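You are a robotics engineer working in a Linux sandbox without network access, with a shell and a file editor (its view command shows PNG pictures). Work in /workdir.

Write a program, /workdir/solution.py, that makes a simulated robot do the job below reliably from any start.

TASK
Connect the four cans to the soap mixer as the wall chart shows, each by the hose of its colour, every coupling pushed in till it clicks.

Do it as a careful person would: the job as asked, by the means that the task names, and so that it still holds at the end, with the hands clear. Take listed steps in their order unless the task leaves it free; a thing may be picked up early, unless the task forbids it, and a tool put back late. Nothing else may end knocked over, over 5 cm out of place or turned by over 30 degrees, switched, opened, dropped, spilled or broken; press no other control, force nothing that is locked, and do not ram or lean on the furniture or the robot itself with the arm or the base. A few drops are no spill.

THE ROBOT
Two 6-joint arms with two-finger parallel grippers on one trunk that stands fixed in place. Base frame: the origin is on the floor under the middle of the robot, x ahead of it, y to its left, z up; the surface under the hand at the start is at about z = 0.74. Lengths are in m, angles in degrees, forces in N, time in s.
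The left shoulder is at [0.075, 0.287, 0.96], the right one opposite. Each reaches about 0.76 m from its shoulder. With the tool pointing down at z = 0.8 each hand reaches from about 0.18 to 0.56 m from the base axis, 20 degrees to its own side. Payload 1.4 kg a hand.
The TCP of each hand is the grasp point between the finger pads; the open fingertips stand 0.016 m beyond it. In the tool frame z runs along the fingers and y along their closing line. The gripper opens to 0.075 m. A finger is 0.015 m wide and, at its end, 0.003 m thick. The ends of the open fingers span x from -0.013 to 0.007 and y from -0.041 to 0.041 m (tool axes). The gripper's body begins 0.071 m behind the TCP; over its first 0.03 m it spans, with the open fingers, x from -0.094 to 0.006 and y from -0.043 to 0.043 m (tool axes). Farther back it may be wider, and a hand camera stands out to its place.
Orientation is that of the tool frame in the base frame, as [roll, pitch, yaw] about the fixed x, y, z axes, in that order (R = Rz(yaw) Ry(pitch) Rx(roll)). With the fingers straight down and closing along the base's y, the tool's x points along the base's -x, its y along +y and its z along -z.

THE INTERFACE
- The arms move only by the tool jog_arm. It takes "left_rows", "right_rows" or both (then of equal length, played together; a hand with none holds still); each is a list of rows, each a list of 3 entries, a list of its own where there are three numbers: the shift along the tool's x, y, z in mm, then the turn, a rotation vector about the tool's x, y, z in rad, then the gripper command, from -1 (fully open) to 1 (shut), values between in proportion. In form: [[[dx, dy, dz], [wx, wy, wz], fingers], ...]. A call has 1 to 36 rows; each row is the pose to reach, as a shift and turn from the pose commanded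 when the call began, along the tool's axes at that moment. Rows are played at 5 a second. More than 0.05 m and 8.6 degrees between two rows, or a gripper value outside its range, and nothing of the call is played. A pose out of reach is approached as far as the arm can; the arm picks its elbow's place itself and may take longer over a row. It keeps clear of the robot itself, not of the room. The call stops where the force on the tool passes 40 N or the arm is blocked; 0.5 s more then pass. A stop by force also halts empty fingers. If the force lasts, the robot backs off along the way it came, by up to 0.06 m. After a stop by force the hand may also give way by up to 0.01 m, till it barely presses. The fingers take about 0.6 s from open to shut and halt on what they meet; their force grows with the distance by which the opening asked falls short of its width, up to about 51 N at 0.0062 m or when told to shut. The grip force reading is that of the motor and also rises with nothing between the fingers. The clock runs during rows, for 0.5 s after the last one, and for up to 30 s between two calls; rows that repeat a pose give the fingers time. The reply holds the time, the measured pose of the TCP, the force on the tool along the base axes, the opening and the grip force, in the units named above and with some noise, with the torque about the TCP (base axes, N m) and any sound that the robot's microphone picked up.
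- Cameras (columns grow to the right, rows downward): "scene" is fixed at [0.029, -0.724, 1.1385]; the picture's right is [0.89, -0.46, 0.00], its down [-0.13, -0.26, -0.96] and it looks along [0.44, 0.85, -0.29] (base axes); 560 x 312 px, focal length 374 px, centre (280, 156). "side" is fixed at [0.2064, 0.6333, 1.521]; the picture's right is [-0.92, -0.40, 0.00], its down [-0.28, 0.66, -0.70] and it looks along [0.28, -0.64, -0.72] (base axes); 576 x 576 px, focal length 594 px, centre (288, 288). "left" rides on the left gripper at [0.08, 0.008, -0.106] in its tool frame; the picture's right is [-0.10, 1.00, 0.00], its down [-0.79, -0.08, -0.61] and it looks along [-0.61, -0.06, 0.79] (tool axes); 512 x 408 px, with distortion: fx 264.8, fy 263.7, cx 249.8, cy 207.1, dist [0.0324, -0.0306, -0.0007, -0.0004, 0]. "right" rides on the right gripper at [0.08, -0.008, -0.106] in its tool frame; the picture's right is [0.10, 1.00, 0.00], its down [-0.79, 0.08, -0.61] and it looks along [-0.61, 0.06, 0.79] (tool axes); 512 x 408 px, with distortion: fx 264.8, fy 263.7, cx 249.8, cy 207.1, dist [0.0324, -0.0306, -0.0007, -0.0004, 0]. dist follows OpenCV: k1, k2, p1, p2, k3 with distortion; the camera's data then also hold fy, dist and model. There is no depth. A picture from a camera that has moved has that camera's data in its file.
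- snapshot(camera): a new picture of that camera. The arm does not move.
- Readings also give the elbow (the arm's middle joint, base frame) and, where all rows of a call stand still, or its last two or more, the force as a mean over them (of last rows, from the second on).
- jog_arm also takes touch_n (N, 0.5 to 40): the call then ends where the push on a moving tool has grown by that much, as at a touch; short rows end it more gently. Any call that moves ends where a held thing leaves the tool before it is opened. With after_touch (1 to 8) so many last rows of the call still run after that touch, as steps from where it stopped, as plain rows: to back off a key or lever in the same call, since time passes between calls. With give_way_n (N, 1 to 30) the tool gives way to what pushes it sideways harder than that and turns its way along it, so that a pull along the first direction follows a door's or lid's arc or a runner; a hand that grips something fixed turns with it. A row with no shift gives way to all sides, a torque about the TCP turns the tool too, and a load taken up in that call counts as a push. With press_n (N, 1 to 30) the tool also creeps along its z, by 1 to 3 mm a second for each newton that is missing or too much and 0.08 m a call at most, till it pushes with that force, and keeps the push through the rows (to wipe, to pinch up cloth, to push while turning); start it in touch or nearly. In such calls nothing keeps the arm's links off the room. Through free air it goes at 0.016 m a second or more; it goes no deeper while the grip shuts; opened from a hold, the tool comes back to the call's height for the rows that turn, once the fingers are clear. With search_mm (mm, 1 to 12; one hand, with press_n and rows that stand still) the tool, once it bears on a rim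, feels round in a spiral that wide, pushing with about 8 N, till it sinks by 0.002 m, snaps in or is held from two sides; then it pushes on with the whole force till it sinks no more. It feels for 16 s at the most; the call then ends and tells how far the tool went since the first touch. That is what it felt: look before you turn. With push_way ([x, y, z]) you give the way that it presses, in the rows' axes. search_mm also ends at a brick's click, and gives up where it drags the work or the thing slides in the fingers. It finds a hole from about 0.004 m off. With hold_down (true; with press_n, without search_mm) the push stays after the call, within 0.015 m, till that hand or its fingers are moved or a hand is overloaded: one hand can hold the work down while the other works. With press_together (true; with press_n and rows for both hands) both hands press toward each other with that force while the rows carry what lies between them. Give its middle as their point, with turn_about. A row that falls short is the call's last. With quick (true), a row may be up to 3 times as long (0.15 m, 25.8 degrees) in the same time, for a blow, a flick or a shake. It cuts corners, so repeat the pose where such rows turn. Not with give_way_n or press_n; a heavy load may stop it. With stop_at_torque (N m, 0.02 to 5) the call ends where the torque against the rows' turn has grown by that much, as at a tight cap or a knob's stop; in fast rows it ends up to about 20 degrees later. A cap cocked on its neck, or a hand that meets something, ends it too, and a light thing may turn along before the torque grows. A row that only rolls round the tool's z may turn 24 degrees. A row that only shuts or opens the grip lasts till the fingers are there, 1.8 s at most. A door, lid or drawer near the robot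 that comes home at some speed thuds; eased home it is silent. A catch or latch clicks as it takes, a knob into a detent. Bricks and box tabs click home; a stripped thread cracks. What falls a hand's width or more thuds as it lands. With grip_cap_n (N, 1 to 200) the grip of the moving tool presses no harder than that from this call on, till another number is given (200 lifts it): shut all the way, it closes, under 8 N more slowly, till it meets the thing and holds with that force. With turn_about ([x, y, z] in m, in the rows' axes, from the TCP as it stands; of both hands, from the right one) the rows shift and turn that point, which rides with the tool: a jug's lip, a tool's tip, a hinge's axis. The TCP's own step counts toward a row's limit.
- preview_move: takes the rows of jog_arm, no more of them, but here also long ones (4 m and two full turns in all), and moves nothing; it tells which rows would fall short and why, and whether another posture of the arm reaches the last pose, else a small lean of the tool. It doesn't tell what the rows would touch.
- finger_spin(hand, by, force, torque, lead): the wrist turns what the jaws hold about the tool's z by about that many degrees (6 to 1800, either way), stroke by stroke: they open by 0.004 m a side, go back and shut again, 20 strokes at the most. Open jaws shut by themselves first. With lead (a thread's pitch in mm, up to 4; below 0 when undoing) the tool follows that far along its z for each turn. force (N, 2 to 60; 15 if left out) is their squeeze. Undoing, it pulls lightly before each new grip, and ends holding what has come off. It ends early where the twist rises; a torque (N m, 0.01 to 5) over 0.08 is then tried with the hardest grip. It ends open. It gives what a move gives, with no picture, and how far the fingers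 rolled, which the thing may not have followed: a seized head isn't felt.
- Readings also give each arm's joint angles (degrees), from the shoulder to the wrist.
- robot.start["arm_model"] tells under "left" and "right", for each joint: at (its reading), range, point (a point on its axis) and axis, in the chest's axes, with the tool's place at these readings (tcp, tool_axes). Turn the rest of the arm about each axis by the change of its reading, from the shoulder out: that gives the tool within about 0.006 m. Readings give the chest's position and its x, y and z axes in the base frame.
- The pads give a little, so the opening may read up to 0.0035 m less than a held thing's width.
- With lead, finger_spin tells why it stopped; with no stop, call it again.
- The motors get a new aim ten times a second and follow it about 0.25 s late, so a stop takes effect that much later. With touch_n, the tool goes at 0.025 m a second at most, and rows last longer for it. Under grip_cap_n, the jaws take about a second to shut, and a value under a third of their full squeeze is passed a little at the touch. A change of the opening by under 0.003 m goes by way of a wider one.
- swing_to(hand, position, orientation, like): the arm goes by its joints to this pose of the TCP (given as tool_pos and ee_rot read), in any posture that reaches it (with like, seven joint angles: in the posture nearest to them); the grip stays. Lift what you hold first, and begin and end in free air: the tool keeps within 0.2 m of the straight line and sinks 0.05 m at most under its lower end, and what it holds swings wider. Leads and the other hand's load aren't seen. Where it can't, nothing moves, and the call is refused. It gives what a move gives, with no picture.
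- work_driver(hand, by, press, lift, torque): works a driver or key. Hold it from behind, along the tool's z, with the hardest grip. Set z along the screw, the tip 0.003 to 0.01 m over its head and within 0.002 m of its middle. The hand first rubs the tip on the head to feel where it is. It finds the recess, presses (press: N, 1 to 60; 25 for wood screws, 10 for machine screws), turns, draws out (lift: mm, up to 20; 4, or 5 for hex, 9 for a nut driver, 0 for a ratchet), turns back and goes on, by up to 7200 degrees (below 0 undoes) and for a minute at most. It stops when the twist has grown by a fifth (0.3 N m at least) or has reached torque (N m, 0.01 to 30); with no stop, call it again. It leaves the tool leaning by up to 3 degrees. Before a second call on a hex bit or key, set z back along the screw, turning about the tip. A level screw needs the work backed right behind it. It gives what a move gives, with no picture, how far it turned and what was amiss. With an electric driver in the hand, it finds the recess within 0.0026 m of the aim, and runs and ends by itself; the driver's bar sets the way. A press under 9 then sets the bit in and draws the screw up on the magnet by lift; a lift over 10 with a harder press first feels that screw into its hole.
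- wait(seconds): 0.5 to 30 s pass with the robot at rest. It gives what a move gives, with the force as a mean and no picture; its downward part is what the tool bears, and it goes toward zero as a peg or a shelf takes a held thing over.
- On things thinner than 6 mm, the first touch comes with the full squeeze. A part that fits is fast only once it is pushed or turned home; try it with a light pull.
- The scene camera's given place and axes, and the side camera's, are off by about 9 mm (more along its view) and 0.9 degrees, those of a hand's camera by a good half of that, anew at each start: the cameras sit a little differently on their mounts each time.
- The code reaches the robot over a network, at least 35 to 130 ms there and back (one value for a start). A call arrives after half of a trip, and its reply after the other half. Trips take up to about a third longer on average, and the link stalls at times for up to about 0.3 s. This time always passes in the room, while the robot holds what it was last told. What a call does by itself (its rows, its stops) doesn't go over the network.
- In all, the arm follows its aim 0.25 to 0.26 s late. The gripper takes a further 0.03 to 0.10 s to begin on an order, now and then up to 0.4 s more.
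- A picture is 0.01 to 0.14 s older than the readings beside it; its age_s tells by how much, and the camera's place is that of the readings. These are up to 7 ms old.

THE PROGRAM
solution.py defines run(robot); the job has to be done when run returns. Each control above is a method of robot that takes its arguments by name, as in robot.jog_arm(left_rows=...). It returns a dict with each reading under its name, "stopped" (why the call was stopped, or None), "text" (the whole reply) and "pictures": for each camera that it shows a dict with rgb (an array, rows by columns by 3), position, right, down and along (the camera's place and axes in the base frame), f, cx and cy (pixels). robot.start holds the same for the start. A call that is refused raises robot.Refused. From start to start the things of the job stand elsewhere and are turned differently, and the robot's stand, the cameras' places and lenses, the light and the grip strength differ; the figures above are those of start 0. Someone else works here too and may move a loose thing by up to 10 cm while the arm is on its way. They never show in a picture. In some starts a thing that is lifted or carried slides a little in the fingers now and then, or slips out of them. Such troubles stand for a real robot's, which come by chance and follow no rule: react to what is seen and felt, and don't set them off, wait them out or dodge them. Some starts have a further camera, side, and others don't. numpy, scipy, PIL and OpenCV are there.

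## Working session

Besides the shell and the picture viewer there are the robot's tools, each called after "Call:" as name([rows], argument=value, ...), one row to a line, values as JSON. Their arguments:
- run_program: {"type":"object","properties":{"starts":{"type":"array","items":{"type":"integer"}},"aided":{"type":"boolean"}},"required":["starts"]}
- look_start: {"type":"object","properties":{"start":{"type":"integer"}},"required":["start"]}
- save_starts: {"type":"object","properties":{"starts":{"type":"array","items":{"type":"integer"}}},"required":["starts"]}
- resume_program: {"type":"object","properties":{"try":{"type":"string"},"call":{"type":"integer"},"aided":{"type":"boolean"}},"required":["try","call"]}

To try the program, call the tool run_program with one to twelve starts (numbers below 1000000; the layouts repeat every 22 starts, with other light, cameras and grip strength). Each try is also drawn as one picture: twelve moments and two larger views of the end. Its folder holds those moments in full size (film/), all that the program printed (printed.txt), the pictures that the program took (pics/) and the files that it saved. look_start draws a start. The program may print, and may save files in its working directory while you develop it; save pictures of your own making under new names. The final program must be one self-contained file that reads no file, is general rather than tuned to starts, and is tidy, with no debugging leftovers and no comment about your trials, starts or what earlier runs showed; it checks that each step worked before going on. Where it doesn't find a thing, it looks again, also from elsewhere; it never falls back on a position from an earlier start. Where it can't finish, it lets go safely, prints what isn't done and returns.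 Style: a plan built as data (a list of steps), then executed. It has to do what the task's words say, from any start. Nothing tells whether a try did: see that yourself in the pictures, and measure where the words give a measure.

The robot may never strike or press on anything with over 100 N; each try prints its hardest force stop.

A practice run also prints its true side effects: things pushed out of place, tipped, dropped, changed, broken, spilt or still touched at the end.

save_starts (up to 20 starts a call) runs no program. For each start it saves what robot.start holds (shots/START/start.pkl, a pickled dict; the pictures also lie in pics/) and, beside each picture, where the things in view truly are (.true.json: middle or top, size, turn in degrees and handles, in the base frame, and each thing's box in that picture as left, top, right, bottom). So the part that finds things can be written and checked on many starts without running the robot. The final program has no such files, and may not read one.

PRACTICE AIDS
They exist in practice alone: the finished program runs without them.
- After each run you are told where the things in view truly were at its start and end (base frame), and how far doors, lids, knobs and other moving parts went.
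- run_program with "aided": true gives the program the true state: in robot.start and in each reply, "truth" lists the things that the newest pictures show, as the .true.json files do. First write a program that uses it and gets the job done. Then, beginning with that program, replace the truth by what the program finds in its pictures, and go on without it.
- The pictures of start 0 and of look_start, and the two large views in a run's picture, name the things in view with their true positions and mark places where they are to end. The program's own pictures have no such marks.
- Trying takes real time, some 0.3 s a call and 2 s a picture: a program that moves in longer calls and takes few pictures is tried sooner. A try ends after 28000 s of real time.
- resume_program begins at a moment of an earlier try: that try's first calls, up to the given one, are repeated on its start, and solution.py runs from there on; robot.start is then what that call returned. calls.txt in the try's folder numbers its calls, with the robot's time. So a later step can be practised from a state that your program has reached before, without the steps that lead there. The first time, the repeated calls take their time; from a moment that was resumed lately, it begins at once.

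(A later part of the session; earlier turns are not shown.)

View /workdir/runs/023_start1025/film.png

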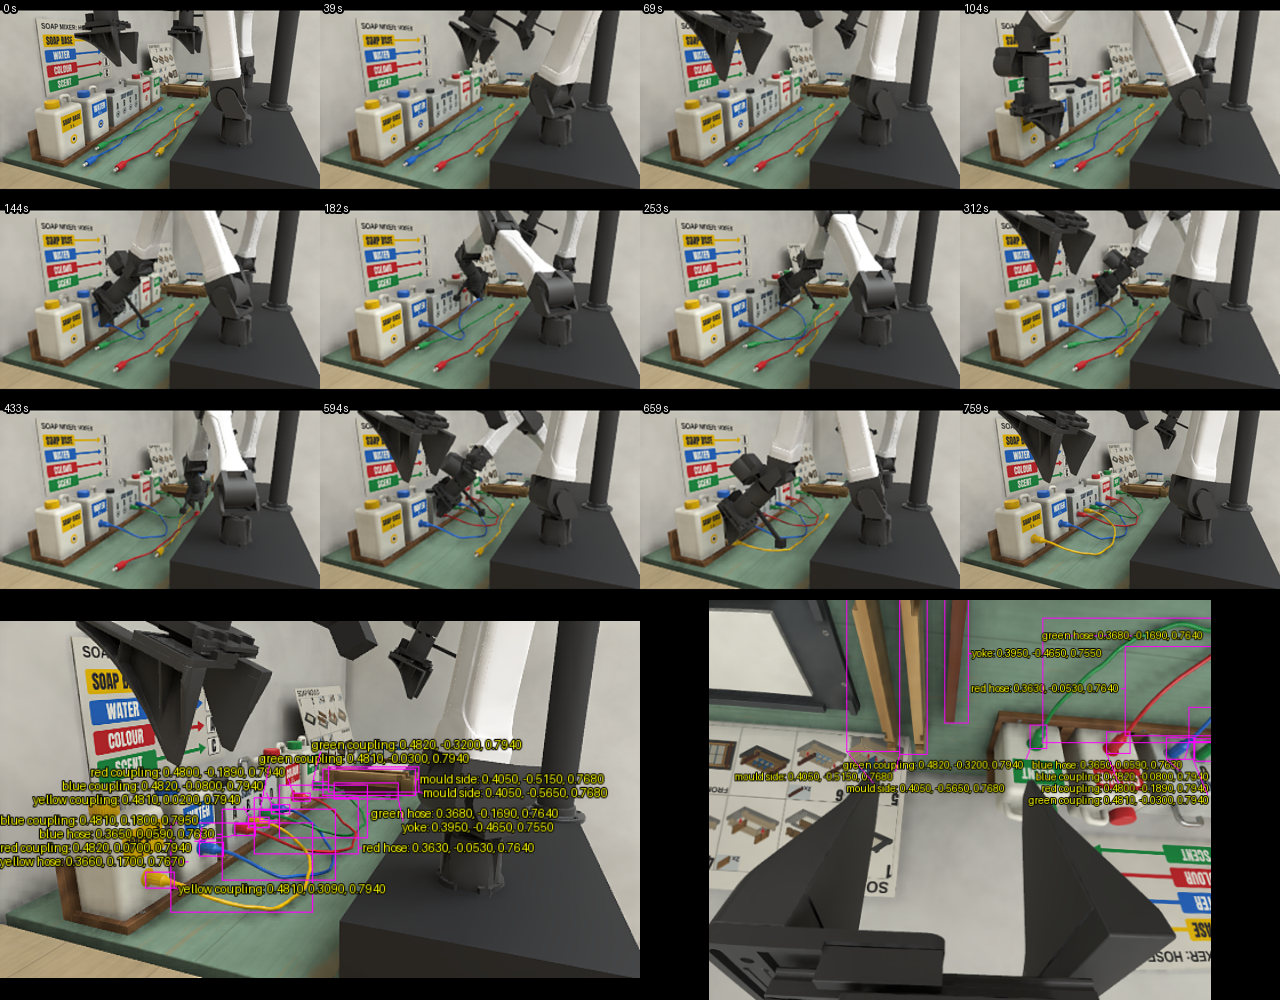

